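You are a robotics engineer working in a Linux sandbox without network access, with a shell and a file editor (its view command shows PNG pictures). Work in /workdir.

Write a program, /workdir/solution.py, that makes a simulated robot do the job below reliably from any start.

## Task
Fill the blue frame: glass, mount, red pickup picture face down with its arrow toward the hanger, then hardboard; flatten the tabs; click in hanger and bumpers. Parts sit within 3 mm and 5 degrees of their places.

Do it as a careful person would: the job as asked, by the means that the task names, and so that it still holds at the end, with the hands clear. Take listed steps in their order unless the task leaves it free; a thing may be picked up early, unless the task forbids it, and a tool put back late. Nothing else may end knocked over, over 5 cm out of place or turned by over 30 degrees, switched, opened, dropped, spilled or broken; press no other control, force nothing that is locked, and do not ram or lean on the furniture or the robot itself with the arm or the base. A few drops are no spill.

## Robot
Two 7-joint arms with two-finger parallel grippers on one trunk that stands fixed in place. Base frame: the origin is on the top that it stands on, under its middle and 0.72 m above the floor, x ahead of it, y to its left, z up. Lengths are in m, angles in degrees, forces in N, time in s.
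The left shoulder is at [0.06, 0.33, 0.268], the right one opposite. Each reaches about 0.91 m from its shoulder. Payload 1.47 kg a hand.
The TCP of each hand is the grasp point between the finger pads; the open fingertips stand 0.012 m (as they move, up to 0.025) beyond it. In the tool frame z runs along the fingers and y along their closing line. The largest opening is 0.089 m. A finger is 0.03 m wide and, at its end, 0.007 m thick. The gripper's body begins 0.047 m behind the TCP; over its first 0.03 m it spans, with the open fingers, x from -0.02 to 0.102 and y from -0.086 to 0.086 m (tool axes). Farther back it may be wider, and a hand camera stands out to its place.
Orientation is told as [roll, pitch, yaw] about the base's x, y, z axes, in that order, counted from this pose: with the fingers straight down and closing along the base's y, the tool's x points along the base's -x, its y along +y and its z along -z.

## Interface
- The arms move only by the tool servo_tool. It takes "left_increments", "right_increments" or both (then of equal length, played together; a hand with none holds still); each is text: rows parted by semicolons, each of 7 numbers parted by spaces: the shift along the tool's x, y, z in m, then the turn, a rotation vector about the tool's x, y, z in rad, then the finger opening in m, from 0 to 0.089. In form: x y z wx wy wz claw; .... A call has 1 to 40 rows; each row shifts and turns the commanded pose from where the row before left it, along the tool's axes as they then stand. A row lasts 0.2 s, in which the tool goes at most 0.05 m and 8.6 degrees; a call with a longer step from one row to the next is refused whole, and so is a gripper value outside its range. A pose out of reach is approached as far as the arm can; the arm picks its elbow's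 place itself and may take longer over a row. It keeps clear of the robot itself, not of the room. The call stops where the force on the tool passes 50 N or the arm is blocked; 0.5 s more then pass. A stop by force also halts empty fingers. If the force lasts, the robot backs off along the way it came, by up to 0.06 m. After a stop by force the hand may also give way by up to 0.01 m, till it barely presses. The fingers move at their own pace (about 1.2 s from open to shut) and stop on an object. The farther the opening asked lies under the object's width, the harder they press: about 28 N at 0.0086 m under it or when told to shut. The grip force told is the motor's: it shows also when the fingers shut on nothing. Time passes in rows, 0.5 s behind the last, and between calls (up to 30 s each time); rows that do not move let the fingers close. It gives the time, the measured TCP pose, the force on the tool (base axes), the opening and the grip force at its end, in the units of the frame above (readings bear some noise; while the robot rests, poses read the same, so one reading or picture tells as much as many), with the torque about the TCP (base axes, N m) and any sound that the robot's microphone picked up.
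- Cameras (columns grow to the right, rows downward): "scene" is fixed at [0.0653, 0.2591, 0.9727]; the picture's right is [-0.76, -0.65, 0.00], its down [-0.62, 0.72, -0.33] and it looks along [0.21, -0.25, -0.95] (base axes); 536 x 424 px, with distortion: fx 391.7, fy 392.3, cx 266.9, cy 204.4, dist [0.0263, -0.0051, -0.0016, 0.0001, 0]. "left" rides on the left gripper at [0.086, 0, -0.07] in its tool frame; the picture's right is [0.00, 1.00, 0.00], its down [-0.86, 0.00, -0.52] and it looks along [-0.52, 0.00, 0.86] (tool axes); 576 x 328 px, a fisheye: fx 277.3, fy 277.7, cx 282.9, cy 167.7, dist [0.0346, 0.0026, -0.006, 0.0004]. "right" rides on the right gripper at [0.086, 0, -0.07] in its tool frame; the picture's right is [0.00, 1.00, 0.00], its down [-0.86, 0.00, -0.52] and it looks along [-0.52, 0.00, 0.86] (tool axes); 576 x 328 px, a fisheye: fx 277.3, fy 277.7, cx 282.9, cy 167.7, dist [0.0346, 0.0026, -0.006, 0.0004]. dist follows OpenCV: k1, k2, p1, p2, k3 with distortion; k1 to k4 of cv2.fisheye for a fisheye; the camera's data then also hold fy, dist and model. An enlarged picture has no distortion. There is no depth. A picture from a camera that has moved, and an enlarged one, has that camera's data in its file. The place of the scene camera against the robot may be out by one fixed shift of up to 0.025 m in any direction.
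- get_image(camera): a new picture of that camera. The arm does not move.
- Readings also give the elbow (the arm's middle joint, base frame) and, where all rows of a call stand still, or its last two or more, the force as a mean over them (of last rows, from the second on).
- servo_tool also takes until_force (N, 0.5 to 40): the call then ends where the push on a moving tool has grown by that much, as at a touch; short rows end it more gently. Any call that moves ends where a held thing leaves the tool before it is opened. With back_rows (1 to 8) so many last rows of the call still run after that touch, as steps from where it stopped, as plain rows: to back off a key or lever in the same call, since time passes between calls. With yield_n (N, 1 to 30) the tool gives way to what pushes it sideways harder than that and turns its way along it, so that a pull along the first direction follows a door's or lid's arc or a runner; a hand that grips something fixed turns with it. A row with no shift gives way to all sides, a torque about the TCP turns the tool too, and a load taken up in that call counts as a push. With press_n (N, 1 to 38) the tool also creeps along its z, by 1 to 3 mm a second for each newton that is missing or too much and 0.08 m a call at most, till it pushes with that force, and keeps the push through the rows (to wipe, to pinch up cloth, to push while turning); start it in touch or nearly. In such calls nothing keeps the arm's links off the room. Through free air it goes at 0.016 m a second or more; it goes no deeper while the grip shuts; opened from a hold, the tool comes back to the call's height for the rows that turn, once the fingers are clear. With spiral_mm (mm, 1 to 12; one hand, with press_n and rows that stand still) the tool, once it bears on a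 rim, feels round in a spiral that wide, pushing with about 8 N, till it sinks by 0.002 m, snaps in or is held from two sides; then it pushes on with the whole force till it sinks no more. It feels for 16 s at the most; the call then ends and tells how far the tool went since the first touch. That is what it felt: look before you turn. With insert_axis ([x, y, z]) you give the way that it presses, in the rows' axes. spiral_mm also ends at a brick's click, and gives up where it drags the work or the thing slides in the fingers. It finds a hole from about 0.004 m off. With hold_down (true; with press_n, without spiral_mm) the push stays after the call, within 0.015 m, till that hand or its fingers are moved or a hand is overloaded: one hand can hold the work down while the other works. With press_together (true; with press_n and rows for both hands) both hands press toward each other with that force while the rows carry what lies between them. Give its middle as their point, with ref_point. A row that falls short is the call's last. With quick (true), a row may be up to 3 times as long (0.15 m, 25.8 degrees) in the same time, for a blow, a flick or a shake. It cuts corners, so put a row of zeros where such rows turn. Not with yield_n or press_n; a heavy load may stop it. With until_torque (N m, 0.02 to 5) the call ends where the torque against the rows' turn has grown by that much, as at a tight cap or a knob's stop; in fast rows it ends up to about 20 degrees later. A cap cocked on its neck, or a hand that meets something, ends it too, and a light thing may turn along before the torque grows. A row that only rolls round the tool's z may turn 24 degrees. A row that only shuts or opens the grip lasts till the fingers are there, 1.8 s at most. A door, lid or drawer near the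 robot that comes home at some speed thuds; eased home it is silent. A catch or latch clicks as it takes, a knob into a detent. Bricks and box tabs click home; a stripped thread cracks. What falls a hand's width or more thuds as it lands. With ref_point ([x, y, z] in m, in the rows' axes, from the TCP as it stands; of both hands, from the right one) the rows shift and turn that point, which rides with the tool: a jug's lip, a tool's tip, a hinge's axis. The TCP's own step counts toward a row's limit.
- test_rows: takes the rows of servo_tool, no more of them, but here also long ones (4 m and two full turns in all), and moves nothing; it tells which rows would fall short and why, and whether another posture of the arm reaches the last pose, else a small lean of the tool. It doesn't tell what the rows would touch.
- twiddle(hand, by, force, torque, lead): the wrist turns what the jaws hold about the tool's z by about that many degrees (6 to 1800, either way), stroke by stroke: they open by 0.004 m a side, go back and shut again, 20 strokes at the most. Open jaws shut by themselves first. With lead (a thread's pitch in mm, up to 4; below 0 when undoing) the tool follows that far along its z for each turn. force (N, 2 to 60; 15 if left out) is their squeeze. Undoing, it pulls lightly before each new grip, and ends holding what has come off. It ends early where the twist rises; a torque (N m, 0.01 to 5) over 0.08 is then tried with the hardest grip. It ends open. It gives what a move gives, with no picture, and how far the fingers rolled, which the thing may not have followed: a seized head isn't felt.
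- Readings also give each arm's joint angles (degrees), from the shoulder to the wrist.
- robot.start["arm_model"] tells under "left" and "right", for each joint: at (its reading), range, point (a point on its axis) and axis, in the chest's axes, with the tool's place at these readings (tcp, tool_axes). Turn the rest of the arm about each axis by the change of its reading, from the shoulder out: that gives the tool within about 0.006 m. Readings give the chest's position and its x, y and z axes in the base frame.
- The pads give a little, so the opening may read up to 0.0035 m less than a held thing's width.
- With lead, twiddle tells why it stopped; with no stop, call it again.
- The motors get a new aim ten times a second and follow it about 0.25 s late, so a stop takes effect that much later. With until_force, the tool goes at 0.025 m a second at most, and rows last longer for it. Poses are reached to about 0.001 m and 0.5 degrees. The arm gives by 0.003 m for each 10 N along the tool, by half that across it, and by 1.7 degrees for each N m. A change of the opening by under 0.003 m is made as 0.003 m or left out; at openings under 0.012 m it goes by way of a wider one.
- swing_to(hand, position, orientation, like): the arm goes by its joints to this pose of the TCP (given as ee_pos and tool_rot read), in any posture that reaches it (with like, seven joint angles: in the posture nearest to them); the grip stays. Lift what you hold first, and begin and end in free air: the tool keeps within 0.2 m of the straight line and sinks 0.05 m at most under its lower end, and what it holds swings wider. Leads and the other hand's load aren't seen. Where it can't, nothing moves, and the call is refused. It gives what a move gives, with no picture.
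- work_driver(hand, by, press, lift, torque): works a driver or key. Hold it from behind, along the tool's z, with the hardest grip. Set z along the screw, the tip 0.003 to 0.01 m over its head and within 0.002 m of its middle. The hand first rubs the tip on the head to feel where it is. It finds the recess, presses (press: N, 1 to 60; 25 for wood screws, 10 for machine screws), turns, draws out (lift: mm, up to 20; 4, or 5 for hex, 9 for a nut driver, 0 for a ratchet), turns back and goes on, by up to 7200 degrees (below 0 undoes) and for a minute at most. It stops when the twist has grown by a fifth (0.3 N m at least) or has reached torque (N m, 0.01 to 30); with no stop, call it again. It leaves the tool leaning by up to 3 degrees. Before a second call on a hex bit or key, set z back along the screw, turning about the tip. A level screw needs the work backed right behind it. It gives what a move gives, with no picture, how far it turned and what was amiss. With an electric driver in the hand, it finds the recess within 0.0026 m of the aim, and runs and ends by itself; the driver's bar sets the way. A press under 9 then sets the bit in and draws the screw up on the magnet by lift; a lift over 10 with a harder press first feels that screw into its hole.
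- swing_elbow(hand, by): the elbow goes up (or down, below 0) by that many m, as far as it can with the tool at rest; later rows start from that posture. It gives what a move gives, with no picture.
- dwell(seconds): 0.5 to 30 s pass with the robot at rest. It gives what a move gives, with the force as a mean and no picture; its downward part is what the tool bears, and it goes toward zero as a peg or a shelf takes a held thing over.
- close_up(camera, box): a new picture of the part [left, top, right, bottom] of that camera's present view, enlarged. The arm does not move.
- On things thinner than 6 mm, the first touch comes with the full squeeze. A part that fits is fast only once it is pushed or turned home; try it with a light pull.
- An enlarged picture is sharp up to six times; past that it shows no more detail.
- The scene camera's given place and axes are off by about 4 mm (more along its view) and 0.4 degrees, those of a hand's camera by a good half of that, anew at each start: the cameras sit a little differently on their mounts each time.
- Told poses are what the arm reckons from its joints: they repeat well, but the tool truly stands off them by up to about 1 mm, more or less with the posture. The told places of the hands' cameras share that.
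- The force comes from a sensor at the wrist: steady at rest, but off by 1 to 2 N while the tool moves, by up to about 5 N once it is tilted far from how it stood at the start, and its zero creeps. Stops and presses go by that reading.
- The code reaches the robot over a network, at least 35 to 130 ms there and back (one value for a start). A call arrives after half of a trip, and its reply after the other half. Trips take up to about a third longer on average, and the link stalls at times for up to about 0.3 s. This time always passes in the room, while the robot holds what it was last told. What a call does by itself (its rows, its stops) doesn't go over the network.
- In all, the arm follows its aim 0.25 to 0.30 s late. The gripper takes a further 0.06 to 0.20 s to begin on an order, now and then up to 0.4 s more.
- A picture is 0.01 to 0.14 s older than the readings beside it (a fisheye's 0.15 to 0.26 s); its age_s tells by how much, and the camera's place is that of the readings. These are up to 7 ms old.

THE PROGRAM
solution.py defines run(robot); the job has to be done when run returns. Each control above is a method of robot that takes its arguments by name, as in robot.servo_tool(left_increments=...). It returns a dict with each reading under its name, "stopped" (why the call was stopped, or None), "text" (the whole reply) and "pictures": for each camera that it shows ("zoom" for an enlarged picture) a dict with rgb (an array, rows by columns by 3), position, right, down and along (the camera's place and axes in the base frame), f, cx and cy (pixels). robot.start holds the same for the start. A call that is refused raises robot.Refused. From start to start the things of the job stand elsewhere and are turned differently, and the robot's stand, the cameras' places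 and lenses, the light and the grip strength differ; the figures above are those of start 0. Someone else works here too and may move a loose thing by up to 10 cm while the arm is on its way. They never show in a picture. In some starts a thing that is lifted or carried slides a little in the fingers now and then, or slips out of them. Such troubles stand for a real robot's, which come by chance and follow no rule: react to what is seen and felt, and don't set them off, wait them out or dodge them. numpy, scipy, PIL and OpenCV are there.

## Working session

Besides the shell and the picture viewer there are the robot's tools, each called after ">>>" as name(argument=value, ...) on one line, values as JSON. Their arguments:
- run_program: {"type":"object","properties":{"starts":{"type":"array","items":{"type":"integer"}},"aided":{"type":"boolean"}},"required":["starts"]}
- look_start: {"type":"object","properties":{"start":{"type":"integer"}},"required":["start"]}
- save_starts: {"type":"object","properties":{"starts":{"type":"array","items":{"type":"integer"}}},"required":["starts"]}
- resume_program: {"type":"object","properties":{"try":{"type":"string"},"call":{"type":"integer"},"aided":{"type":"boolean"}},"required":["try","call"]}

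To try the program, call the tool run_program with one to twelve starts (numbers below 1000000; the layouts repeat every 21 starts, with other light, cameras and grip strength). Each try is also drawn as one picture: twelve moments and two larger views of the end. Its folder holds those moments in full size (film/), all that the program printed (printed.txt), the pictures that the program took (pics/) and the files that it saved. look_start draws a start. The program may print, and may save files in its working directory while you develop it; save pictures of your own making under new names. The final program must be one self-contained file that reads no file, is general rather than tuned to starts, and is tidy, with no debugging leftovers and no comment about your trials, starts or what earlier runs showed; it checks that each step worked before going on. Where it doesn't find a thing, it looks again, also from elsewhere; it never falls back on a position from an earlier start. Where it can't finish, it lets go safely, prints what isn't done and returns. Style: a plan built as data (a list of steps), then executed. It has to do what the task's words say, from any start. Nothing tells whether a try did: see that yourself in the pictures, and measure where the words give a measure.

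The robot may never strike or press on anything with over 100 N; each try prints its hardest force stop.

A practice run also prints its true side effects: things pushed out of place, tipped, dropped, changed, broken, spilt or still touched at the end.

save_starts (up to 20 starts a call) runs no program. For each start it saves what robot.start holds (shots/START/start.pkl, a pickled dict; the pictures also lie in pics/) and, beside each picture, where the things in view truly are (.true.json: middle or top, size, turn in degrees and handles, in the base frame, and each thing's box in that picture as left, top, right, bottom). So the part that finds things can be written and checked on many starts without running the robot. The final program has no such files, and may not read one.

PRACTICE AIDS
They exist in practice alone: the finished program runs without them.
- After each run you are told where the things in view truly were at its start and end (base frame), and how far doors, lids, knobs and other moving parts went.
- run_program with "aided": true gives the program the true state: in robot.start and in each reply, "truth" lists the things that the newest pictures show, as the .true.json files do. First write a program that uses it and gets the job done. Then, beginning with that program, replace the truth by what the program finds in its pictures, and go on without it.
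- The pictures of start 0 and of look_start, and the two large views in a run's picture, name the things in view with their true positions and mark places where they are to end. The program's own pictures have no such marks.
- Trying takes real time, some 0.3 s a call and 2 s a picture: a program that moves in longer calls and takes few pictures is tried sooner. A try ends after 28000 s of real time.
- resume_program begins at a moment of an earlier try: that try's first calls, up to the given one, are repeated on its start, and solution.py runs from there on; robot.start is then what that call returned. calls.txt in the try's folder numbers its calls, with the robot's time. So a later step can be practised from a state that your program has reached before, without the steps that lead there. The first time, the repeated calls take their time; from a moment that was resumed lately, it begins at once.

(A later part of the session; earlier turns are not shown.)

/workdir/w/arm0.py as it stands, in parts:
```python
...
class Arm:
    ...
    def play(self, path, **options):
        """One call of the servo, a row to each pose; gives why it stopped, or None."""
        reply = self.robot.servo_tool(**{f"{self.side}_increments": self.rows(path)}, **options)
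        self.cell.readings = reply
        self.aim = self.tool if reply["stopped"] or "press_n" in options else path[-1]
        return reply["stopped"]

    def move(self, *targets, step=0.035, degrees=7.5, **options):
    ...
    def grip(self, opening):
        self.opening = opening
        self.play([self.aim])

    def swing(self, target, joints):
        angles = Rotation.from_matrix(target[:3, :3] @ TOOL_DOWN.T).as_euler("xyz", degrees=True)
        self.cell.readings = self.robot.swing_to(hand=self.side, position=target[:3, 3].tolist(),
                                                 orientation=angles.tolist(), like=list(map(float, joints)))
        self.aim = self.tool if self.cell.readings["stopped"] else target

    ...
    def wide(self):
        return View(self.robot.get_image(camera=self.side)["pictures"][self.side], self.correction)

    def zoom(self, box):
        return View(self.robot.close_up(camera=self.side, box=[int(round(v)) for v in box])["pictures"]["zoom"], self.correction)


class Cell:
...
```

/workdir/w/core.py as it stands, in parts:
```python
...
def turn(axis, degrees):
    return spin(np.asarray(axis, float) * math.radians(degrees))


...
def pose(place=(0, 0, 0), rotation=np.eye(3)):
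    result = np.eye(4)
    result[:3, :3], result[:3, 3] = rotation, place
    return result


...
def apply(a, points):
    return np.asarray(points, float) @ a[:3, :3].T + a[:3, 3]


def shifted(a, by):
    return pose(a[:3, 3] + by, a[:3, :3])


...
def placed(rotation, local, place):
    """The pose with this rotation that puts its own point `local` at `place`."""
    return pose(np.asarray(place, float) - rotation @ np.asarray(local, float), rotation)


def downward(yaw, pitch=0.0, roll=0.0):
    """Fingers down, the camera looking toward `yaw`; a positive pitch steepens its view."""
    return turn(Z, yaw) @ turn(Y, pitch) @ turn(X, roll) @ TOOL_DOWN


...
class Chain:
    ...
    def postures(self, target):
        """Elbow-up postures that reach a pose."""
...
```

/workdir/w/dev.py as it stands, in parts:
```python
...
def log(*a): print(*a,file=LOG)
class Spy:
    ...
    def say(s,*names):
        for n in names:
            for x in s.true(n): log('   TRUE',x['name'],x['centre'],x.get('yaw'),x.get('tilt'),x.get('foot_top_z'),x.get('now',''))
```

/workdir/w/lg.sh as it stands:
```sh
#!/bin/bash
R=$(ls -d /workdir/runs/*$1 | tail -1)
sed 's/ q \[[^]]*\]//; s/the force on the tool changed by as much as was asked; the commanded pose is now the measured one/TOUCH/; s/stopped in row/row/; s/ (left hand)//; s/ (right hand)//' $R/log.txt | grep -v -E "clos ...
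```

View /workdir/w/t.png

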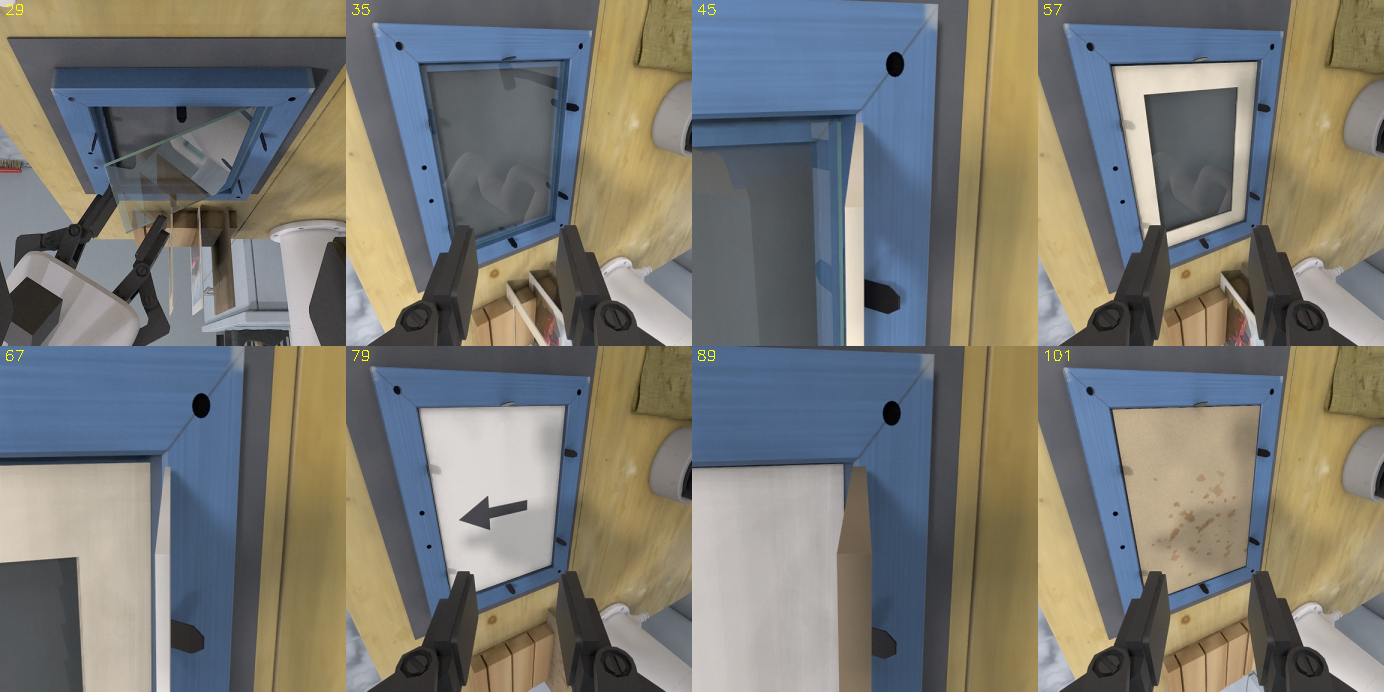

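>>> resume_program(try="009_start4", call=101, aided=true)

```text
start 4: the program ran to its end; ended at 179 s after 78 calls; force stops 0; side effects: none; picture: runs/010_start4/film.png
truly, at the start (base frame, m): blue frame middle [0.295, 0.01, 0.011], turned 90.0 degrees; glass pane middle [0.332, 0.285, 0.069], turned 90.0 degrees; window mount middle [0.294, 0.285, 0.069], turned 90.0 degrees; red pickup picture middle [0.256, 0.285, 0.069], turned 90.0 degrees; small hardboard back middle [0.218, 0.285, 0.069], turned 90.0 degrees; wall bumper middle [0.389, -0.174, 0.008], turned -91.0 degrees; wall bumper middle [0.146, -0.228, 0.008], turned 132.0 degrees; wall bumper middle [0.194, -0.208, 0.008], turned -108.0 degrees; wall bumper middle [0.187, -0.254, 0.008], turned 74.0 degrees; brass hanger middle [0.178, -0.151, 0.006], turned 9.0 degrees; left steel tab middle [0.295, -0.083, 0.026], turned to 100.0 degrees (shut 0.0, open 100.0); right steel tab middle [0.295, 0.103, 0.026], turned to 100.0 degrees (shut 0.0, open 100.0); far left steel tab middle [0.227, -0.04, 0.026], turned to 100.0 degrees (shut 0.0, open 100.0); far right steel tab middle [0.227, 0.06, 0.026], turned to 100.0 degrees (shut 0.0, open 100.0); scrap tray middle [0.29, -0.5, 0.013], turned 90.0 degrees
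truly, at the end (base frame, m): blue frame middle [0.27, 0.012, 0.011], turned 85.0 degrees; glass pane middle [0.27, 0.013, 0.011], turned 86.0 degrees; window mount middle [0.27, 0.013, 0.013], turned 86.0 degrees; red pickup picture middle [0.27, 0.012, 0.014], turned 86.0 degrees; small hardboard back middle [0.27, 0.012, 0.016], turned 86.0 degrees; wall bumper middle [0.389, -0.174, 0.008], turned -91.0 degrees; wall bumper middle [0.146, -0.228, 0.008], turned 132.0 degrees; wall bumper middle [0.194, -0.208, 0.008], turned -108.0 degrees; wall bumper middle [0.187, -0.254, 0.008], turned 74.0 degrees; brass hanger middle [0.178, -0.151, 0.006], turned 9.0 degrees; near right steel tab middle [0.341, 0.057, 0.026], turned to 99.9 degrees (shut 0.0, open 100.0); right steel tab middle [0.277, 0.105, 0.026], turned to 100.0 degrees (shut 0.0, open 100.0); near left steel tab middle [0.333, -0.043, 0.026], turned to 99.4 degrees (shut 0.0, open 100.0); far right steel tab middle [0.206, 0.067, 0.026], turned to 100.0 degrees (shut 0.0, open 100.0); left steel tab middle [0.263, -0.08, 0.026], turned to 100.0 degrees (shut 0.0, open 100.0); far left steel tab middle [0.198, -0.032, 0.026], turned to 100.0 degrees (shut 0.0, open 100.0)
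truly, parts that move: left steel tab turns from 0 (shut) to 100 (open) degrees: 100 at the start, 100 to 100 on the way, 100 at the end; right steel tab turns from 0 (shut) to 100 (open) degrees: 100 at the start, 100 to 100 on the way, 100 at the end; far left steel tab turns from 0 (shut) to 100 (open) degrees: 100 at the start, 100 to 100 on the way, 100 at the end; far right steel tab turns from 0 (shut) to 100 (open) degrees: 100 at the start, 100 to 100 on the way, 100 at the end; near left steel tab turns from 0 (shut) to 100 (open) degrees: 100 at the start, 99.4 to 100 on the way, 99.4 at the end; near right steel tab turns from 0 (shut) to 100 (open) degrees: 100 at the start, 99.8 to 100 on the way, 99.9 at the end
```

```bash
cd /workdir; w/lg.sh _start4 | sed 's/ w 0.0.*//; s/None None None//; s/90.0 0 .0.002, 0.02.//; s/steel tab//' | awk '/^#/{printf "\n%s",$0; next}{printf " |%s",substr($0,9)}' | cut -c1-200
```

```text
#1 127.3 servo l [0.364, -0.0048, 0.1589] [30.0, 0.0, 90.0] F [0.3, 0.3, 0.2] T [-0.05, 0.02, 0.03]
#2 129.3 servo l [0.3771, -0.0402, 0.048] [-0.1, 0.1, 89.6] F [0.7, 0.2, 0.6] T [-0.06, -0.01, 0.01]
#3 130.3 servo l [0.3763, -0.0402, 0.0483] [-0.2, 0.2, 89.7] F [2.8, -0.2, 0.9] T [-0.02, 0.02, 0.01] |near left  [0.361, -0.04, 0.026]  99.8 |blue frame [0.294, 0.01, 0.011]  
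#5 131.4 servo l [0.3741, -0.0404, 0.0492] [-0.2, 0.2, 89.7] F [2.5, 0.8, 1.8] T [-0.05, -0.01, 0.0] |near left  [0.359, -0.041, 0.026]  99.7 |blue frame [0.292, 0.01, 0.011] 89.0 0 [0.002, 0.02] 
#7 132.5 servo l [0.3731, -0.0404, 0.0494] [-0.2, 0.2, 89.7] F [3.3, 0.1, 1.6] T [-0.05, -0.01, 0.0] |near left  [0.358, -0.041, 0.026]  99.7 |blue frame [0.291, 0.01, 0.011] 89.0 0 [0.002, 0.02] 
#9 133.6 servo l [0.3699, -0.0405, 0.0491] [-0.2, 0.2, 89.7] F [3.0, 0.3, 1.4] T [-0.08, 0.0, 0.01] |near left  [0.355, -0.041, 0.026]  99.7 |blue frame [0.289, 0.01, 0.011] 88.0 0 [0.002, 0.02] 
#11 134.7 servo l [0.3679, -0.0402, 0.0491] [-0.2, 0.2, 89.8] F [3.1, 0.1, 1.7] T [-0.03, -0.01, 0.01] |near left  [0.353, -0.042, 0.026]  99.6 |blue frame [0.287, 0.011, 0.011] 88.0 0 [0.002, 0.02] 
#13 135.7 servo l [0.3654, -0.0402, 0.0486] [-0.2, 0.1, 89.7] F [2.9, 0.0, 1.6] T [-0.03, -0.01, 0.01] |near left  [0.351, -0.042, 0.026]  99.6 |blue frame [0.285, 0.011, 0.011] 88.0 0 [0.002, 0.02] 
#15 136.8 servo l [0.364, -0.0402, 0.0489] [-0.2, 0.1, 89.7] F [2.3, 0.1, 1.4] T [-0.03, -0.04, 0.01] |near left  [0.349, -0.042, 0.026]  99.5 |blue frame [0.284, 0.011, 0.011] 87.0 0 [0.002, 0.02] 
#17 137.9 servo l [0.3612, -0.0401, 0.0486] [-0.1, 0.1, 89.7] F [2.8, 0.1, 1.1] T [-0.06, 0.0, 0.01] |near left  [0.346, -0.043, 0.026]  99.5 |blue frame [0.282, 0.011, 0.011] 87.0 0 [0.002, 0.02] 
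#19 139.0 servo l [0.3595, -0.0403, 0.0488] [-0.1, 0.1, 89.7] F [3.4, -0.1, 1.9] T [-0.03, 0.05, 0.01] |near left  [0.345, -0.043, 0.026]  99.5 |blue frame [0.28, 0.011, 0.011] 86.0 0 [0.002, 0.02] 
#21 140.9 servo l [0.3573, -0.0399, 0.049] [-0.1, 0.1, 89.7] F [0.4, -0.2, 0.2] T [0.02, 0.06, 0.0] |near left  [0.342, -0.044, 0.026]  99.4 |blue frame [0.278, 0.012, 0.011] 86.0 0 [0.002, 0.02] 
#23 142.0 servo l [0.3562, -0.0399, 0.0492] [-0.2, 0.2, 89.7] F [2.1, -0.8, 0.0] T [0.04, 0.01, 0.02] |near left  [0.342, -0.044, 0.026]  99.4 |blue frame [0.278, 0.012, 0.011] 86.0 0 [0.002, 0.02] 
#25 143.0 servo l [0.3545, -0.0398, 0.0497] [-0.2, 0.2, 89.7] F [2.6, 0.5, 1.9] T [0.01, -0.01, 0.0] |near left  [0.34, -0.044, 0.026]  99.4 |blue frame [0.277, 0.012, 0.011] 85.0 0 [0.002, 0.02] 
#27 143.9 servo l [0.3512, -0.0405, 0.0488] [-0.1, 0.1, 89.6] F [1.2, -0.1, 0.9] T [-0.04, 0.08, 0.01]
#28 144.7 servo l [0.3515, -0.0401, 0.0486] [-0.1, 0.1, 89.7] F [0.1, 0.2, 0.5] T [-0.03, 0.01, 0.01] |near left  [0.336, -0.045, 0.026]  99.4
#29 145.6 servo l [0.3516, -0.0398, 0.0474] [-0.1, 0.1, 89.7] F [0.3, 0.1, 0.5] T [-0.02, 0.05, 0.01] |near left  [0.336, -0.045, 0.026]  99.4
#30 146.4 servo l [0.3516, -0.0398, 0.0462] [-0.1, 0.1, 89.7] F [0.5, -0.3, 0.5] T [0.04, 0.07, 0.01] |near left  [0.336, -0.045, 0.026]  99.4
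#31 147.2 servo l [0.3516, -0.0398, 0.0451] [-0.1, 0.1, 89.7] F [0.0, 0.1, 0.7] T [-0.01, 0.01, 0.0] |near left  [0.336, -0.045, 0.026]  99.4
#32 148.0 servo l [0.3517, -0.0399, 0.0444] [-0.1, 0.1, 89.7] F [0.4, 0.2, 1.1] T [0.02, 0.1, 0.0] |near left  [0.336, -0.045, 0.026]  99.4
#33 148.8 servo l [0.3518, -0.04, 0.0443] [-0.1, 0.1, 89.7] F [-0.1, 0.4, 3.3] T [0.04, 0.07, 0.01] |near left  [0.336, -0.045, 0.026]  99.4
#34 149.7 servo l [0.3518, -0.0401, 0.0442] [-0.1, 0.0, 89.7] F [-0.9, 1.6, 5.8] T [0.06, 0.11, 0.01] |near left  [0.336, -0.045, 0.026]  99.4
#35 150.5 servo l [0.3518, -0.0401, 0.0442] [-0.1, 0.0, 89.7] F [-1.8, 2.7, 8.3] T [0.06, 0.1, 0.02] |near left  [0.336, -0.045, 0.026]  99.4
#36 151.3 servo l [0.3518, -0.0401, 0.0442] [0.0, 0.0, 89.7] F [-2.5, 3.5, 10.4] T [0.09, 0.13, 0.02] |near left  [0.336, -0.045, 0.026]  99.4
#37 152.3 servo l [0.3513, -0.0402, 0.0794] [-0.1, 0.1, 89.7] F [0.2, 0.5, 0.1] T [-0.08, 0.03, 0.0] |near left  [0.336, -0.045, 0.026]  99.4 |blue frame [0.274, 0.012, 0.011] 84.0 0 [0.002, 0.02] 
#39 154.0 servo l [0.3776, 0.0599, 0.0518] [0.0, 0.1, 89.7] F [0.3, 0.0, 0.9] T [0.0, 0.05, 0.0]
#40 155.0 servo l [0.3757, 0.0597, 0.0518] [-0.1, 0.1, 89.7] F [0.1, 0.0, 0.8] T [-0.01, 0.02, 0.0] |near right  [0.346, 0.055, 0.026]  100.0 |blue frame [0.274, 0.012, 0.011] 84.0 0 [0.002, 0.02] 
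#42 156.1 servo l [0.3736, 0.0597, 0.0519] [-0.1, 0.1, 89.7] F [0.4, 0.3, 0.9] T [-0.05, 0.05, 0.01] |near right  [0.346, 0.055, 0.026]  100.0 |blue frame [0.274, 0.012, 0.011] 84.0 0 [0.002, 0.02] 
#44 157.1 servo l [0.3719, 0.0601, 0.0517] [-0.1, 0.1, 89.7] F [0.4, 0.7, 0.3] T [-0.1, 0.07, 0.01] |near right  [0.346, 0.055, 0.026]  100.0 |blue frame [0.274, 0.012, 0.011] 84.0 0 [0.002, 0.02] 
#46 158.2 servo l [0.3695, 0.0601, 0.0516] [-0.1, 0.1, 89.7] F [0.2, 0.5, 0.8] T [-0.09, 0.03, 0.0] |near right  [0.346, 0.055, 0.026]  100.0 |blue frame [0.274, 0.012, 0.011] 84.0 0 [0.002, 0.02] 
#48 159.3 servo l [0.3677, 0.0592, 0.0525] [-0.1, 0.1, 89.7] F [0.1, 0.2, 0.8] T [-0.03, 0.01, 0.0] |near right  [0.346, 0.055, 0.026]  100.0 |blue frame [0.274, 0.012, 0.011] 84.0 0 [0.002, 0.02] 
#50 160.4 servo l [0.3658, 0.0594, 0.0523] [-0.1, 0.1, 89.6] F [0.3, 0.1, 0.0] T [-0.02, 0.04, 0.0] |near right  [0.346, 0.055, 0.026]  100.0 |blue frame [0.274, 0.012, 0.011] 84.0 0 [0.002, 0.02] 
#52 161.5 servo l [0.3637, 0.0596, 0.0522] [-0.1, 0.1, 89.6] F [0.0, 0.3, 0.5] T [-0.05, -0.01, 0.0] |near right  [0.346, 0.055, 0.026]  100.0 |blue frame [0.274, 0.012, 0.011] 84.0 0 [0.002, 0.02] 
#54 162.7 servo l [0.362, 0.0599, 0.052] [-0.1, 0.1, 89.7] F [0.7, 0.3, 0.9] T [-0.05, 0.1, 0.0] |near right  [0.346, 0.055, 0.026]  100.0 |blue frame [0.274, 0.012, 0.011] 84.0 0 [0.002, 0.02] 
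#56 163.8 servo l [0.3599, 0.0598, 0.0519] [-0.1, 0.1, 89.7] F [0.8, 0.0, 0.7] T [0.0, 0.11, 0.0] |near right  [0.346, 0.055, 0.026]  100.0 |blue frame [0.274, 0.012, 0.011] 84.0 0 [0.002, 0.02] 
#58 164.9 servo l [0.3574, 0.0598, 0.052] [-0.1, 0.1, 89.6] F [0.0, 0.0, 0.4] T [0.0, 0.0, 0.0] |near right  [0.346, 0.055, 0.026]  100.0 |blue frame [0.274, 0.012, 0.011] 84.0 0 [0.002, 0.02] 
#60 165.9 servo l [0.3556, 0.0599, 0.0518] [-0.1, 0.1, 89.7] F [0.4, -0.1, 0.5] T [0.01, 0.07, 0.01] |near right  [0.346, 0.055, 0.026]  100.0 |blue frame [0.274, 0.012, 0.011] 84.0 0 [0.002, 0.02] 
#62 167.0 servo l [0.3543, 0.0602, 0.0521] [-0.2, 0.1, 89.7] F [2.5, 0.4, 0.8] T [0.02, -0.02, 0.02] |near right  [0.346, 0.055, 0.026]  100.0 |blue frame [0.274, 0.012, 0.011] 84.0 0 [0.002, 0.02] 
#64 167.9 servo l [0.353, 0.0601, 0.0527] [-0.2, 0.1, 89.7] F [2.8, 0.9, 1.5] T [-0.03, -0.04, 0.02]
#65 168.8 servo l [0.3529, 0.0601, 0.0527] [-0.2, 0.1, 89.7] F [3.1, 1.2, 2.5] T [-0.03, 0.01, 0.01] |near right  [0.345, 0.055, 0.026]  99.9
#66 169.6 servo l [0.353, 0.0599, 0.0524] [-0.2, 0.2, 89.7] F [2.6, 1.4, 4.2] T [-0.01, 0.03, 0.01] |near right  [0.345, 0.055, 0.026]  99.9
#67 170.4 servo l [0.3534, 0.0593, 0.0517] [-0.3, 0.2, 89.7] F [2.7, 1.1, 5.4] T [-0.02, 0.0, 0.01] |near right  [0.345, 0.055, 0.026]  99.9
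#68 171.2 servo l [0.3534, 0.0592, 0.0515] [-0.3, 0.2, 89.7] F [3.6, 2.0, 6.3] T [-0.03, -0.01, 0.01] |near right  [0.345, 0.055, 0.026]  99.9
#69 172.0 servo l [0.3538, 0.059, 0.0506] [-0.4, 0.3, 89.7] F [3.7, 0.5, 5.7] T [-0.06, 0.0, 0.01] |near right  [0.345, 0.055, 0.026]  99.8
#70 172.8 servo l [0.3538, 0.059, 0.0506] [-0.3, 0.3, 89.7] F [2.4, 1.1, 8.0] T [-0.03, 0.02, 0.01] |near right  [0.345, 0.055, 0.026]  99.8
#71 173.7 servo l [0.3538, 0.059, 0.0506] [-0.3, 0.3, 89.7] F [1.6, 2.1, 10.3] T [-0.06, 0.06, 0.0] |near right  [0.345, 0.055, 0.026]  99.8
#72 174.5 servo l [0.3538, 0.059, 0.0505] [-0.3, 0.3, 89.7] F [0.7, 2.7, 12.8] T [-0.01, 0.07, -0.01] |near right  [0.345, 0.055, 0.026]  99.8
#73 175.3 servo l [0.3538, 0.059, 0.0505] [-0.3, 0.3, 89.6] F [0.0, 3.7, 15.3] T [-0.03, 0.14, -0.02] |near right  [0.345, 0.055, 0.026]  99.8
#74 176.1 servo l [0.3539, 0.0589, 0.0505] [-0.2, 0.3, 89.6] F [-0.8, 4.6, 17.9] T [-0.03, 0.17, -0.02] |near right  [0.345, 0.055, 0.026]  100.0
#75 176.9 servo l [0.3539, 0.0589, 0.0504] [-0.2, 0.4, 89.6] F [-1.7, 5.4, 20.5] T [-0.03, 0.2, -0.04] |near right  [0.345, 0.055, 0.026]  100.0
#76 177.8 servo l [0.354, 0.0588, 0.0504] [-0.2, 0.4, 89.6] F [-2.6, 6.2, 22.7] T [0.0, 0.22, -0.05] |near right  [0.345, 0.055, 0.026]  100.0
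#77 178.9 servo l [0.3514, 0.0597, 0.0799] [-0.1, 0.1, 89.7] F [0.3, 0.0, 0.1] T [-0.01, 0.04, 0.0] |near right  [0.341, 0.057, 0.026]  99.9 |blue frame [0.27, 0.012, 0.011] 85.0 0 [0.002, 0.02] 
```

```bash
cd /workdir; cat > w/e8.py <<'E'
def run(robot):
    robot=Spy(robot); c=Cell(robot); a=c.left; b=c.right
    F=pose([0.295,0.01,0.02],turn(Z,-90)); U,V=F[:3,0],F[:3,1]
    tipp=[0,0,0.025]
    a.grip(0.0); a.move(pose([0.33,0.2,0.2],downward(90))); b.grip(0.0)
    R=turn(X,20)@downward(-90); P=apply(F,[0.06,0,-0.002])
    T=placed(R,tipp,P+Z*0.1); b.swing(T,b.chain.postures(T)[0])
    b.move(placed(R,tipp,P+Z*0.012)); b.move(placed(R,tipp,P-Z*0.004),until_force=3,step=0.002)
    b.play([b.aim]*8,press_n=25,hold_down=True); log(c.readings['text'].split('chest')[-1][-300:])
    for nm,loc,out,z,tilt in (('near right',[-0.05,0.0665,0],V,0.007,0),('far right',[-0.05,-0.0665,0],-V,0.007,20)):
        P=apply(F,loc); R=turn(np.cross(Z,out),tilt)@turn(X,-10)@downward(90)
        a.move(placed(R,tipp,P+out*0.018+Z*0.04),placed(R,tipp,P+out*0.018+Z*z))
        a.move(shifted(a.aim,-out*0.005))
        for k in range(10):
            a.move(shifted(a.aim,-out*0.002),step=0.001); a.wide(); robot.say(nm,'frame')
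        for k in range(6):
            a.move(shifted(a.aim,-Z*0.002)); robot.say(nm)
        a.move(shifted(a.aim,Z*0.05)); a.zoom([130,0,436,300]); robot.say(nm,'frame'); log(c.readings['right_contact_force'])
E
cat w/core.py w/arm0.py w/dev.py w/e8.py > solution.py
```

```text
(no output)
```

>>> resume_program(try="009_start4", call=101, aided=true)

```text
start 4: the program ran to its end; ended at 181 s after 67 calls; force stops 0; side effects: fp back is still touched; picture: runs/011_start4/film.png
truly, at the start (base frame, m): blue frame middle [0.295, 0.01, 0.011], turned 90.0 degrees; glass pane middle [0.332, 0.285, 0.069], turned 90.0 degrees; window mount middle [0.294, 0.285, 0.069], turned 90.0 degrees; red pickup picture middle [0.256, 0.285, 0.069], turned 90.0 degrees; small hardboard back middle [0.218, 0.285, 0.069], turned 90.0 degrees; wall bumper middle [0.389, -0.174, 0.008], turned -91.0 degrees; wall bumper middle [0.146, -0.228, 0.008], turned 132.0 degrees; wall bumper middle [0.194, -0.208, 0.008], turned -108.0 degrees; wall bumper middle [0.187, -0.254, 0.008], turned 74.0 degrees; brass hanger middle [0.178, -0.151, 0.006], turned 9.0 degrees; left steel tab middle [0.295, -0.083, 0.026], turned to 100.0 degrees (shut 0.0, open 100.0); right steel tab middle [0.295, 0.103, 0.026], turned to 100.0 degrees (shut 0.0, open 100.0); far left steel tab middle [0.227, -0.04, 0.026], turned to 100.0 degrees (shut 0.0, open 100.0); far right steel tab middle [0.227, 0.06, 0.026], turned to 100.0 degrees (shut 0.0, open 100.0); scrap tray middle [0.29, -0.5, 0.013], turned 90.0 degrees
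truly, at the end (base frame, m): blue frame middle [0.297, 0.012, 0.011], turned 90.0 degrees; window mount middle [0.297, 0.013, 0.013], turned 90.0 degrees; red pickup picture middle [0.297, 0.012, 0.014], turned 90.0 degrees; small hardboard back middle [0.298, 0.013, 0.016], turned 90.0 degrees; wall bumper middle [0.146, -0.228, 0.008], turned 132.0 degrees; wall bumper middle [0.194, -0.208, 0.008], turned -108.0 degrees; wall bumper middle [0.187, -0.254, 0.008], turned 74.0 degrees; brass hanger middle [0.178, -0.151, 0.006], turned 9.0 degrees; left steel tab middle [0.296, -0.081, 0.026], turned to 100.0 degrees (shut 0.0, open 100.0); far right steel tab middle [0.235, 0.062, 0.024], turned to 47.8 degrees (shut 0.0, open 100.0); near left steel tab middle [0.364, -0.038, 0.026], turned to 100.0 degrees (shut 0.0, open 100.0); far left steel tab middle [0.229, -0.038, 0.026], turned to 100.0 degrees (shut 0.0, open 100.0); right steel tab middle [0.297, 0.105, 0.026], turned to 100.0 degrees (shut 0.0, open 100.0); near right steel tab middle [0.356, 0.062, 0.019], turned to 1.5 degrees (shut 0.0, open 100.0); rag middle [0.005, -0.14, 0.002], its own corners [[0.096, -0.243, 0.001], [0.115, -0.214, 0.003], [-0.101, -0.205, 0.004], [-0.112, -0.21, 0.001]], 50% lying open; scrap tray middle [0.29, -0.5, 0.013], turned 90.0 degrees
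truly, parts that move: left steel tab turns from 0 (shut) to 100 (open) degrees: 100 at the start, 100 to 100 on the way, 100 at the end; right steel tab turns from 0 (shut) to 100 (open) degrees: 100 at the start, 100 to 100 on the way, 100 at the end; far left steel tab turns from 0 (shut) to 100 (open) degrees: 100 at the start, 100 to 100 on the way, 100 at the end; far right steel tab turns from 0 (shut) to 100 (open) degrees: 100 at the start, 47.8 to 100 on the way, 47.8 at the end; near left steel tab turns from 0 (shut) to 100 (open) degrees: 100 at the start, 100 to 100 on the way, 100 at the end; near right steel tab turns from 0 (shut) to 100 (open) degrees: 100 at the start, 1.5 to 100 on the way, 1.5 at the end
```

```bash
cd /workdir; w/lg.sh _start4 | sed 's/ T \[.* w 0.0 [0-9.]*//; s/None None None//; s/90.0 0 .0.002, 0.02.//; s/steel tab//; s/blue frame//; s/servo//' | awk '/^#/{printf "\n%s",$0; next}{printf " |%s",substr($0,9)}' | cut -c1-200
```

```text
#1 127.3  l [0.364, -0.0049, 0.1589] [30.0, 0.0, 90.0] F [0.3, 0.3, 0.2]   
#2 129.4  l [0.3297, 0.2007, 0.1993] [0.0, 0.1, 90.0] F [0.3, 0.2, 0.5]   
#3 131.4  r [0.3096, -0.2113, 0.1648] [0.0, -35.0, 90.1] F [-0.1, -0.6, 0.5]   
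#4 134.9 swing r [0.2953, -0.0579, 0.1418] [0.3, 19.8, -89.7] F [0.0, -0.4, 0.1]   
#5 136.1  r [0.2952, -0.0581, 0.0534] [-0.1, 20.2, -89.8] F [0.1, -0.3, 0.1]   
#6 137.8  r [0.2949, -0.0584, 0.0453] [-0.1, 20.2, -89.8] F [0.1, -0.3, 1.0] {'until_force': 3} row 6: the force on the tool changed by as much as was asked; the commanded pose now l
#7 140.1  r [0.2963, -0.0569, 0.0446] [0.2, 19.9, -89.9] F [-4.4, -8.2, 22.7] {'press_n': 25, 'hold_down': True}   |[1.0, 0.0, 0.0002], [0.0, 1.0, -0.0001], [-0.0002, 0.0001, 1.0]]
#8 142.1  l [0.3788, 0.0644, 0.051] [0.0, 9.8, 90.2] F [-0.1, 0.2, 0.6]   
#9 142.9  l [0.3742, 0.0637, 0.0514] [-0.1, 9.8, 90.2] F [0.1, 0.0, 0.5]   
#10 143.9  l [0.3719, 0.0638, 0.0512] [-0.1, 9.8, 90.2] F [0.2, 0.2, 0.4]    |near right  [0.363, 0.06, 0.026]  100.0 | [0.295, 0.01, 0.011]  
#12 145.0  l [0.3708, 0.064, 0.0517] [-0.2, 9.8, 90.2] F [2.7, 0.8, 0.3]    |near right  [0.363, 0.06, 0.026]  100.0 | [0.295, 0.01, 0.011]  
#14 146.1  l [0.3698, 0.0641, 0.0521] [-0.4, 9.9, 90.2] F [3.7, 0.7, 1.1]    |near right  [0.362, 0.06, 0.026]  96.6 | [0.295, 0.01, 0.011]  
#16 147.1  l [0.3677, 0.0643, 0.0523] [-0.4, 9.9, 90.2] F [4.3, 0.4, 0.6]    |near right  [0.361, 0.061, 0.026]  89.0 | [0.295, 0.01, 0.011]  
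#18 148.2  l [0.366, 0.0644, 0.0522] [-0.5, 9.9, 90.2] F [5.4, 1.1, -0.1]    |near right  [0.361, 0.061, 0.026]  83.4 | [0.295, 0.011, 0.011]  
#20 149.3  l [0.3647, 0.0642, 0.052] [-0.5, 9.9, 90.2] F [6.1, 1.5, -0.2]    |near right  [0.36, 0.061, 0.026]  78.1 | [0.295, 0.011, 0.011]  
#22 150.4  l [0.3627, 0.0642, 0.052] [-0.6, 9.9, 90.2] F [6.1, 0.9, -0.6]    |near right  [0.359, 0.061, 0.026]  68.3 | [0.295, 0.011, 0.011]  
#24 151.5  l [0.3605, 0.0642, 0.0525] [-0.6, 10.1, 89.9] F [5.5, 0.5, 0.4]    |near right  [0.358, 0.061, 0.025]  59.5 | [0.295, 0.011, 0.011]  
#26 152.6  l [0.3584, 0.064, 0.0525] [-0.6, 10.1, 89.9] F [5.0, 1.4, 1.4]    |near right  [0.357, 0.061, 0.025]  53.1 | [0.295, 0.011, 0.011]  
#28 153.6  l [0.3567, 0.0636, 0.0528] [-0.5, 10.1, 90.0] F [4.7, 1.5, 2.0]    |near right  [0.356, 0.061, 0.024]  48.1 | [0.295, 0.011, 0.011]  
#30 154.5  l [0.3556, 0.0639, 0.0519] [-0.4, 10.1, 90.0] F [1.7, 1.6, 5.1]    |near right  [0.356, 0.061, 0.024]  42.8
#31 155.3  l [0.3547, 0.0637, 0.0501] [-0.2, 10.1, 90.0] F [1.0, 1.6, 5.4]    |near right  [0.355, 0.061, 0.023]  35.4
#32 156.2  l [0.3543, 0.0637, 0.0477] [-0.1, 10.1, 89.9] F [-0.2, 2.3, 6.6]    |near right  [0.354, 0.061, 0.022]  24.1
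#33 157.0  l [0.3541, 0.0634, 0.0461] [-0.1, 10.0, 89.9] F [-1.1, 1.9, 6.8]    |near right  [0.354, 0.061, 0.021]  14.7
#34 157.8  l [0.3539, 0.0637, 0.0447] [-0.1, 10.0, 89.9] F [-1.6, 2.1, 7.4]    |near right  [0.354, 0.061, 0.02]  6.1
#35 158.6  l [0.3539, 0.0636, 0.044] [-0.1, 10.0, 89.9] F [-2.9, 3.0, 11.2]    |near right  [0.354, 0.061, 0.019]  1.5
#36 159.6  l [0.3534, 0.0641, 0.0888] [-0.1, 10.1, 90.0] F [-0.1, 0.3, 0.5]    |near right  [0.354, 0.061, 0.019]  1.5 | [0.295, 0.011, 0.011]   |7.4, 23.2]
#38 162.8  l [0.2016, 0.0635, 0.0502] [-20.3, 9.6, 86.5] F [-0.1, -0.5, 0.4]   
#39 163.7  l [0.2065, 0.0636, 0.0498] [-20.2, 9.5, 86.5] F [0.2, -0.1, 1.1]   
#40 164.7  l [0.2087, 0.064, 0.05] [-20.2, 9.5, 86.6] F [-0.2, 0.4, 0.9]    |far right  [0.227, 0.061, 0.026]  100.0 | [0.295, 0.011, 0.011]  
#42 165.8  l [0.2109, 0.0639, 0.05] [-20.2, 9.5, 86.6] F [0.5, 0.3, 0.7]    | [0.295, 0.011, 0.011]  
#44 166.8  l [0.2115, 0.0637, 0.0499] [-20.2, 9.5, 86.6] F [0.4, 0.1, 0.4]    | [0.295, 0.011, 0.011]  
#46 167.9  l [0.2126, 0.0646, 0.0495] [-20.1, 9.5, 86.5] F [-2.8, 1.0, 1.6]    | [0.295, 0.011, 0.011]  
#48 169.0  l [0.213, 0.0646, 0.0494] [-20.0, 9.6, 86.4] F [-5.8, 0.2, 2.9]    | [0.295, 0.011, 0.011]  
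#50 170.2  l [0.2147, 0.0649, 0.0495] [-19.8, 9.6, 86.3] F [-7.3, -0.9, 0.7]    | [0.295, 0.011, 0.011]  
#52 171.3  l [0.2161, 0.0651, 0.0495] [-19.8, 9.6, 86.2] F [-7.9, -0.1, 1.2]    | [0.296, 0.012, 0.011]  
#54 172.6  l [0.218, 0.0652, 0.0491] [-19.8, 9.5, 86.2] F [-7.8, -0.1, 1.3]    | [0.296, 0.012, 0.011]  
#56 173.7  l [0.2193, 0.0657, 0.0492] [-19.8, 9.6, 86.2] F [-8.6, -0.7, 0.8]    | [0.296, 0.012, 0.011]  
#58 174.8  l [0.221, 0.0657, 0.0487] [-19.8, 9.5, 86.3] F [-8.8, 1.8, 2.5]    | [0.296, 0.012, 0.011]  
#60 175.6  l [0.2224, 0.0656, 0.0481] [-20.0, 9.5, 86.5] F [-7.1, 3.9, 6.6]   
#61 176.4  l [0.2236, 0.0653, 0.0472] [-20.1, 9.5, 86.6] F [-5.8, 4.4, 9.1]   
#62 177.3  l [0.2242, 0.0653, 0.0466] [-20.3, 9.6, 86.5] F [-5.4, 3.7, 10.8]   
#63 178.2  l [0.2242, 0.0652, 0.0463] [-20.4, 9.5, 86.6] F [-6.8, 6.5, 20.6]   
#64 179.0  l [0.2242, 0.0651, 0.0461] [-20.4, 9.3, 86.7] F [-8.7, 11.1, 31.8]   
#65 179.8  l [0.224, 0.0652, 0.0456] [-20.5, 9.3, 86.7] F [-10.7, 11.6, 40.7]   
#66 180.8  l [0.2255, 0.0652, 0.0874] [-20.2, 9.5, 86.5] F [0.0, 0.1, 0.4]    |far right  [0.235, 0.062, 0.024]  47.8 | [0.297, 0.012, 0.011]   |7.0, 24.3]
```

```bash
cd /workdir; ls; ls w; cat w/core.py
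```

```text
pics
runs
shots
solution.py
start0
w
ana1.py
ana2.py
ana3.py
ana4.py
arm0.py
base.py
core.py
dev.py
e1.py
e2.py
e3.py
e4.py
e5.py
e6.py
e7.py
e8.py
kin.py
lg.sh
m0.png
m1.png
m2.png
m3.png
mont.py
mont2.py
off.py
pk.py
t.png
t1.py
t2.png
tile.py
import math

import cv2
import numpy as np
from scipy.optimize import least_squares
from scipy.spatial.transform import Rotation

# --------------------------------------------------------------------------- poses
X, Y, Z = np.eye(3)
TOOL_DOWN = np.diag([-1.0, 1.0, -1.0])


class Trouble(Exception):
    """A step did not work."""


def unit(v):
    return np.asarray(v, float) / np.linalg.norm(v)


def wrap(degrees):
    return (degrees + 180.0) % 360.0 - 180.0


def azimuth(v):
    return math.degrees(math.atan2(v[1], v[0]))


def heading(degrees):
    return np.array([math.cos(math.radians(degrees)), math.sin(math.radians(degrees)), 0.0])


def spin(vector):
    """The rotation matrix of a rotation vector."""
    return cv2.Rodrigues(np.asarray(vector, float))[0]


def turn(axis, degrees):
    return spin(np.asarray(axis, float) * math.radians(degrees))


def rotvec(rotation):
    return Rotation.from_matrix(rotation).as_rotvec()


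def pose(place=(0, 0, 0), rotation=np.eye(3)):
    result = np.eye(4)
    result[:3, :3], result[:3, 3] = rotation, place
    return result


def nudge(six):
    return pose(six[:3], spin(six[3:6]))


def inverse(a):
    return pose(-a[:3, :3].T @ a[:3, 3], a[:3, :3].T)


def apply(a, points):
    return np.asarray(points, float) @ a[:3, :3].T + a[:3, 3]


def shifted(a, by):
    return pose(a[:3, 3] + by, a[:3, :3])


def at_height(a, z):
    return pose([a[0, 3], a[1, 3], z], a[:3, :3])


def turned(a, axis, degrees, about):
    rotation = turn(axis, degrees)
    return pose(about + rotation @ (a[:3, 3] - about), rotation @ a[:3, :3])


def placed(rotation, local, place):
    """The pose with this rotation that puts its own point `local` at `place`."""
    return pose(np.asarray(place, float) - rotation @ np.asarray(local, float), rotation)


def downward(yaw, pitch=0.0, roll=0.0):
    """Fingers down, the camera looking toward `yaw`; a positive pitch steepens its view."""
    return turn(Z, yaw) @ turn(Y, pitch) @ turn(X, roll) @ TOOL_DOWN


def gap(a, b):
    """Distance and angle (degrees) between two poses."""
    return np.linalg.norm(a[:3, 3] - b[:3, 3]), math.degrees(np.linalg.norm(rotvec(a[:3, :3].T @ b[:3, :3])))


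def between(a, b, step, degrees):
    """Even steps from pose a (left out) to pose b."""
    distance, angle = gap(a, b)
    count = max(1, math.ceil(distance / step - 1e-6), math.ceil(angle / degrees - 1e-6))
    whole = rotvec(a[:3, :3].T @ b[:3, :3])
    return [pose(a[:3, 3] + (b[:3, 3] - a[:3, 3]) * s, a[:3, :3] @ spin(whole * s))
            for s in np.arange(1, count + 1) / count]


# --------------------------------------------------------------------------- pictures
CAMERA_MOUNT = pose([0.086, 0.0, -0.07], turn(Y, -31.2) @ turn(Z, 90))


class View:
    """A picture with the camera that took it."""

    def __init__(self, picture, correction=np.eye(4)):
        self.rgb = np.asarray(picture["rgb"])
        axes = np.array([picture["right"], picture["down"], picture["along"]], float).T
        self.told = pose(picture["position"], Rotation.from_matrix(axes).as_matrix())
        self.camera = self.told @ correction
        self.lens = np.array([[picture["f"], 0, picture["cx"]],
                              [0, picture.get("fy", picture["f"]), picture["cy"]], [0, 0, 1.0]])
        self.model = picture.get("model")
        self.dist = np.array(picture["dist"], float) if self.model else None

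    @property
    def eye(self):
        return self.camera[:3, 3]

    def project(self, points, camera=None):
        points = np.asarray(points, float)
        local = apply(inverse(self.camera if camera is None else camera), points.reshape(-1, 3))
        flat = local[:, :2] / np.maximum(local[:, 2:], 1e-4)
        radius = np.maximum(np.linalg.norm(flat, axis=1, keepdims=True), 1e-9)
        if self.model == "fisheye":
            angle = np.arctan(radius)
            flat = flat / radius * angle * np.polyval([*self.dist[::-1], 1], angle ** 2)
        elif self.model:
            flat = flat * np.polyval([self.dist[1], self.dist[0], 1], np.minimum(radius, 1.5) ** 2)
        return (flat * np.diag(self.lens)[:2] + self.lens[:2, 2]).reshape(points.shape[:-1] + (2,))

    def ray(self, pixels):
        pixels = np.asarray(pixels, float)
        flat = pixels.reshape(-1, 1, 2)
        if self.model == "fisheye":
            flat = cv2.fisheye.undistortPoints(flat, self.lens, self.dist)
        else:
            flat = cv2.undistortPoints(flat, self.lens, self.dist)
        rays = np.c_[flat.reshape(-1, 2), np.ones(len(flat))] @ self.camera[:3, :3].T
        return (rays / np.linalg.norm(rays, axis=1, keepdims=True)).reshape(pixels.shape[:-1] + (3,))

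    def on_plane(self, pixels, point, normal=Z):
        rays = self.ray(pixels)
        return self.eye + rays * (((point - self.eye) @ normal) / (rays @ normal))[..., None]

    def inside(self, pixels, margin=2):
        height, width = self.rgb.shape[:2]
        return np.all((pixels >= margin) & (pixels <= np.array([width, height]) - 1 - margin), axis=-1)

    def sample(self, pixels):
        """Colours at a two-dimensional array of pixels."""
        pixels = np.asarray(pixels, np.float32)
        return cv2.remap(self.rgb.astype(np.float32), pixels[..., 0], pixels[..., 1], cv2.INTER_LINEAR,
                         borderMode=cv2.BORDER_REPLICATE)

    def scale(self, point):
        """Pixels to the metre at a point."""
        return self.lens[0, 0] / apply(inverse(self.camera), point)[2]


# --------------------------------------------------------------------------- kinematics
class Chain:
    """One arm's kinematics, from the robot's own model."""

    def __init__(self, model, chest):
        self.zero = np.array(model["at"], float)
        self.limits = np.array(model["range"], float)
        self.points = apply(chest, model["point"])
        self.axes = np.array([unit(a) for a in model["axis"]]) @ chest[:3, :3].T
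        self.tool = chest @ pose(model["tcp"], Rotation.from_matrix(np.array(model["tool_axes"]).T).as_matrix())

    def forward(self, joints):
        """The tool's pose, and a point on each joint's axis with that axis."""
        rotation, shift, points, axes = np.eye(3), np.zeros(3), [], []
        for point, axis, angle in zip(self.points, self.axes, np.radians(joints - self.zero)):
            points.append(rotation @ point + shift)
            axes.append(rotation @ axis)
            rotation = rotation @ spin(axis * angle)
            shift = points[-1] - rotation @ point
        return pose(shift, rotation) @ self.tool, np.array(points), np.array(axes)

    def solve(self, joints, target, rounds, free=np.ones(7)):
        """The least change of the free joints that reaches the target, or None."""
        joints = np.array(joints, float)
        for _ in range(rounds):
            tool, points, axes = self.forward(joints)
            error = np.r_[target[:3, 3] - tool[:3, 3], 0.3 * rotvec(target[:3, :3] @ tool[:3, :3].T)]
            if np.linalg.norm(error) < 5e-4:
                return joints
            jacobian = np.vstack([np.cross(axes, tool[:3, 3] - points).T, 0.3 * axes.T]) * free
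            change = jacobian.T @ np.linalg.solve(jacobian @ jacobian.T + 1e-5 * np.eye(6), error)
            joints += np.degrees(change) * min(1.0, 0.6 / np.abs(change).max())
        return None

    def room(self, joints):
        """Degrees left to the nearest joint limit."""
        return min((joints - self.limits[:, 0]).min(), (self.limits[:, 1] - joints).min())

    def follow(self, joints, path):
        """The postures that the servo takes along a path of poses, or None where it would fall short."""
        postures, here = [], self.forward(joints)[0]
        for target in path:
            for here in between(here, target, 0.025, 10.0):
                before, joints = joints, self.solve(joints, here, 6)
                if joints is None or self.room(joints) < 3 or np.abs(joints - before).max() > 35:
                    return None
                postures.append(joints)
        return postures

    def postures(self, target):
        """Elbow-up postures that reach a pose."""
        found = []
        wrist = apply(target, [0, 0, -0.25]) - self.points[0]
        for swivel in (0, -25, 25, -50, 50):
            seed = np.array([azimuth(wrist) * self.axes[0][2] - 0.8 * swivel, -10, swivel, 125, 0, 70, 0.0])
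            tool = self.forward(seed)[0]
            seed[6] = np.degrees(rotvec(target[:3, :3] @ tool[:3, :3].T) @ self.forward(seed)[2][6])
            joints = self.solve(seed, target, 30, np.array([1, 1, 0, 1, 1, 1, 1.0]))
            if joints is not None and self.room(wrap(joints)) > 4:
                found.append(wrap(joints))
        return found
```

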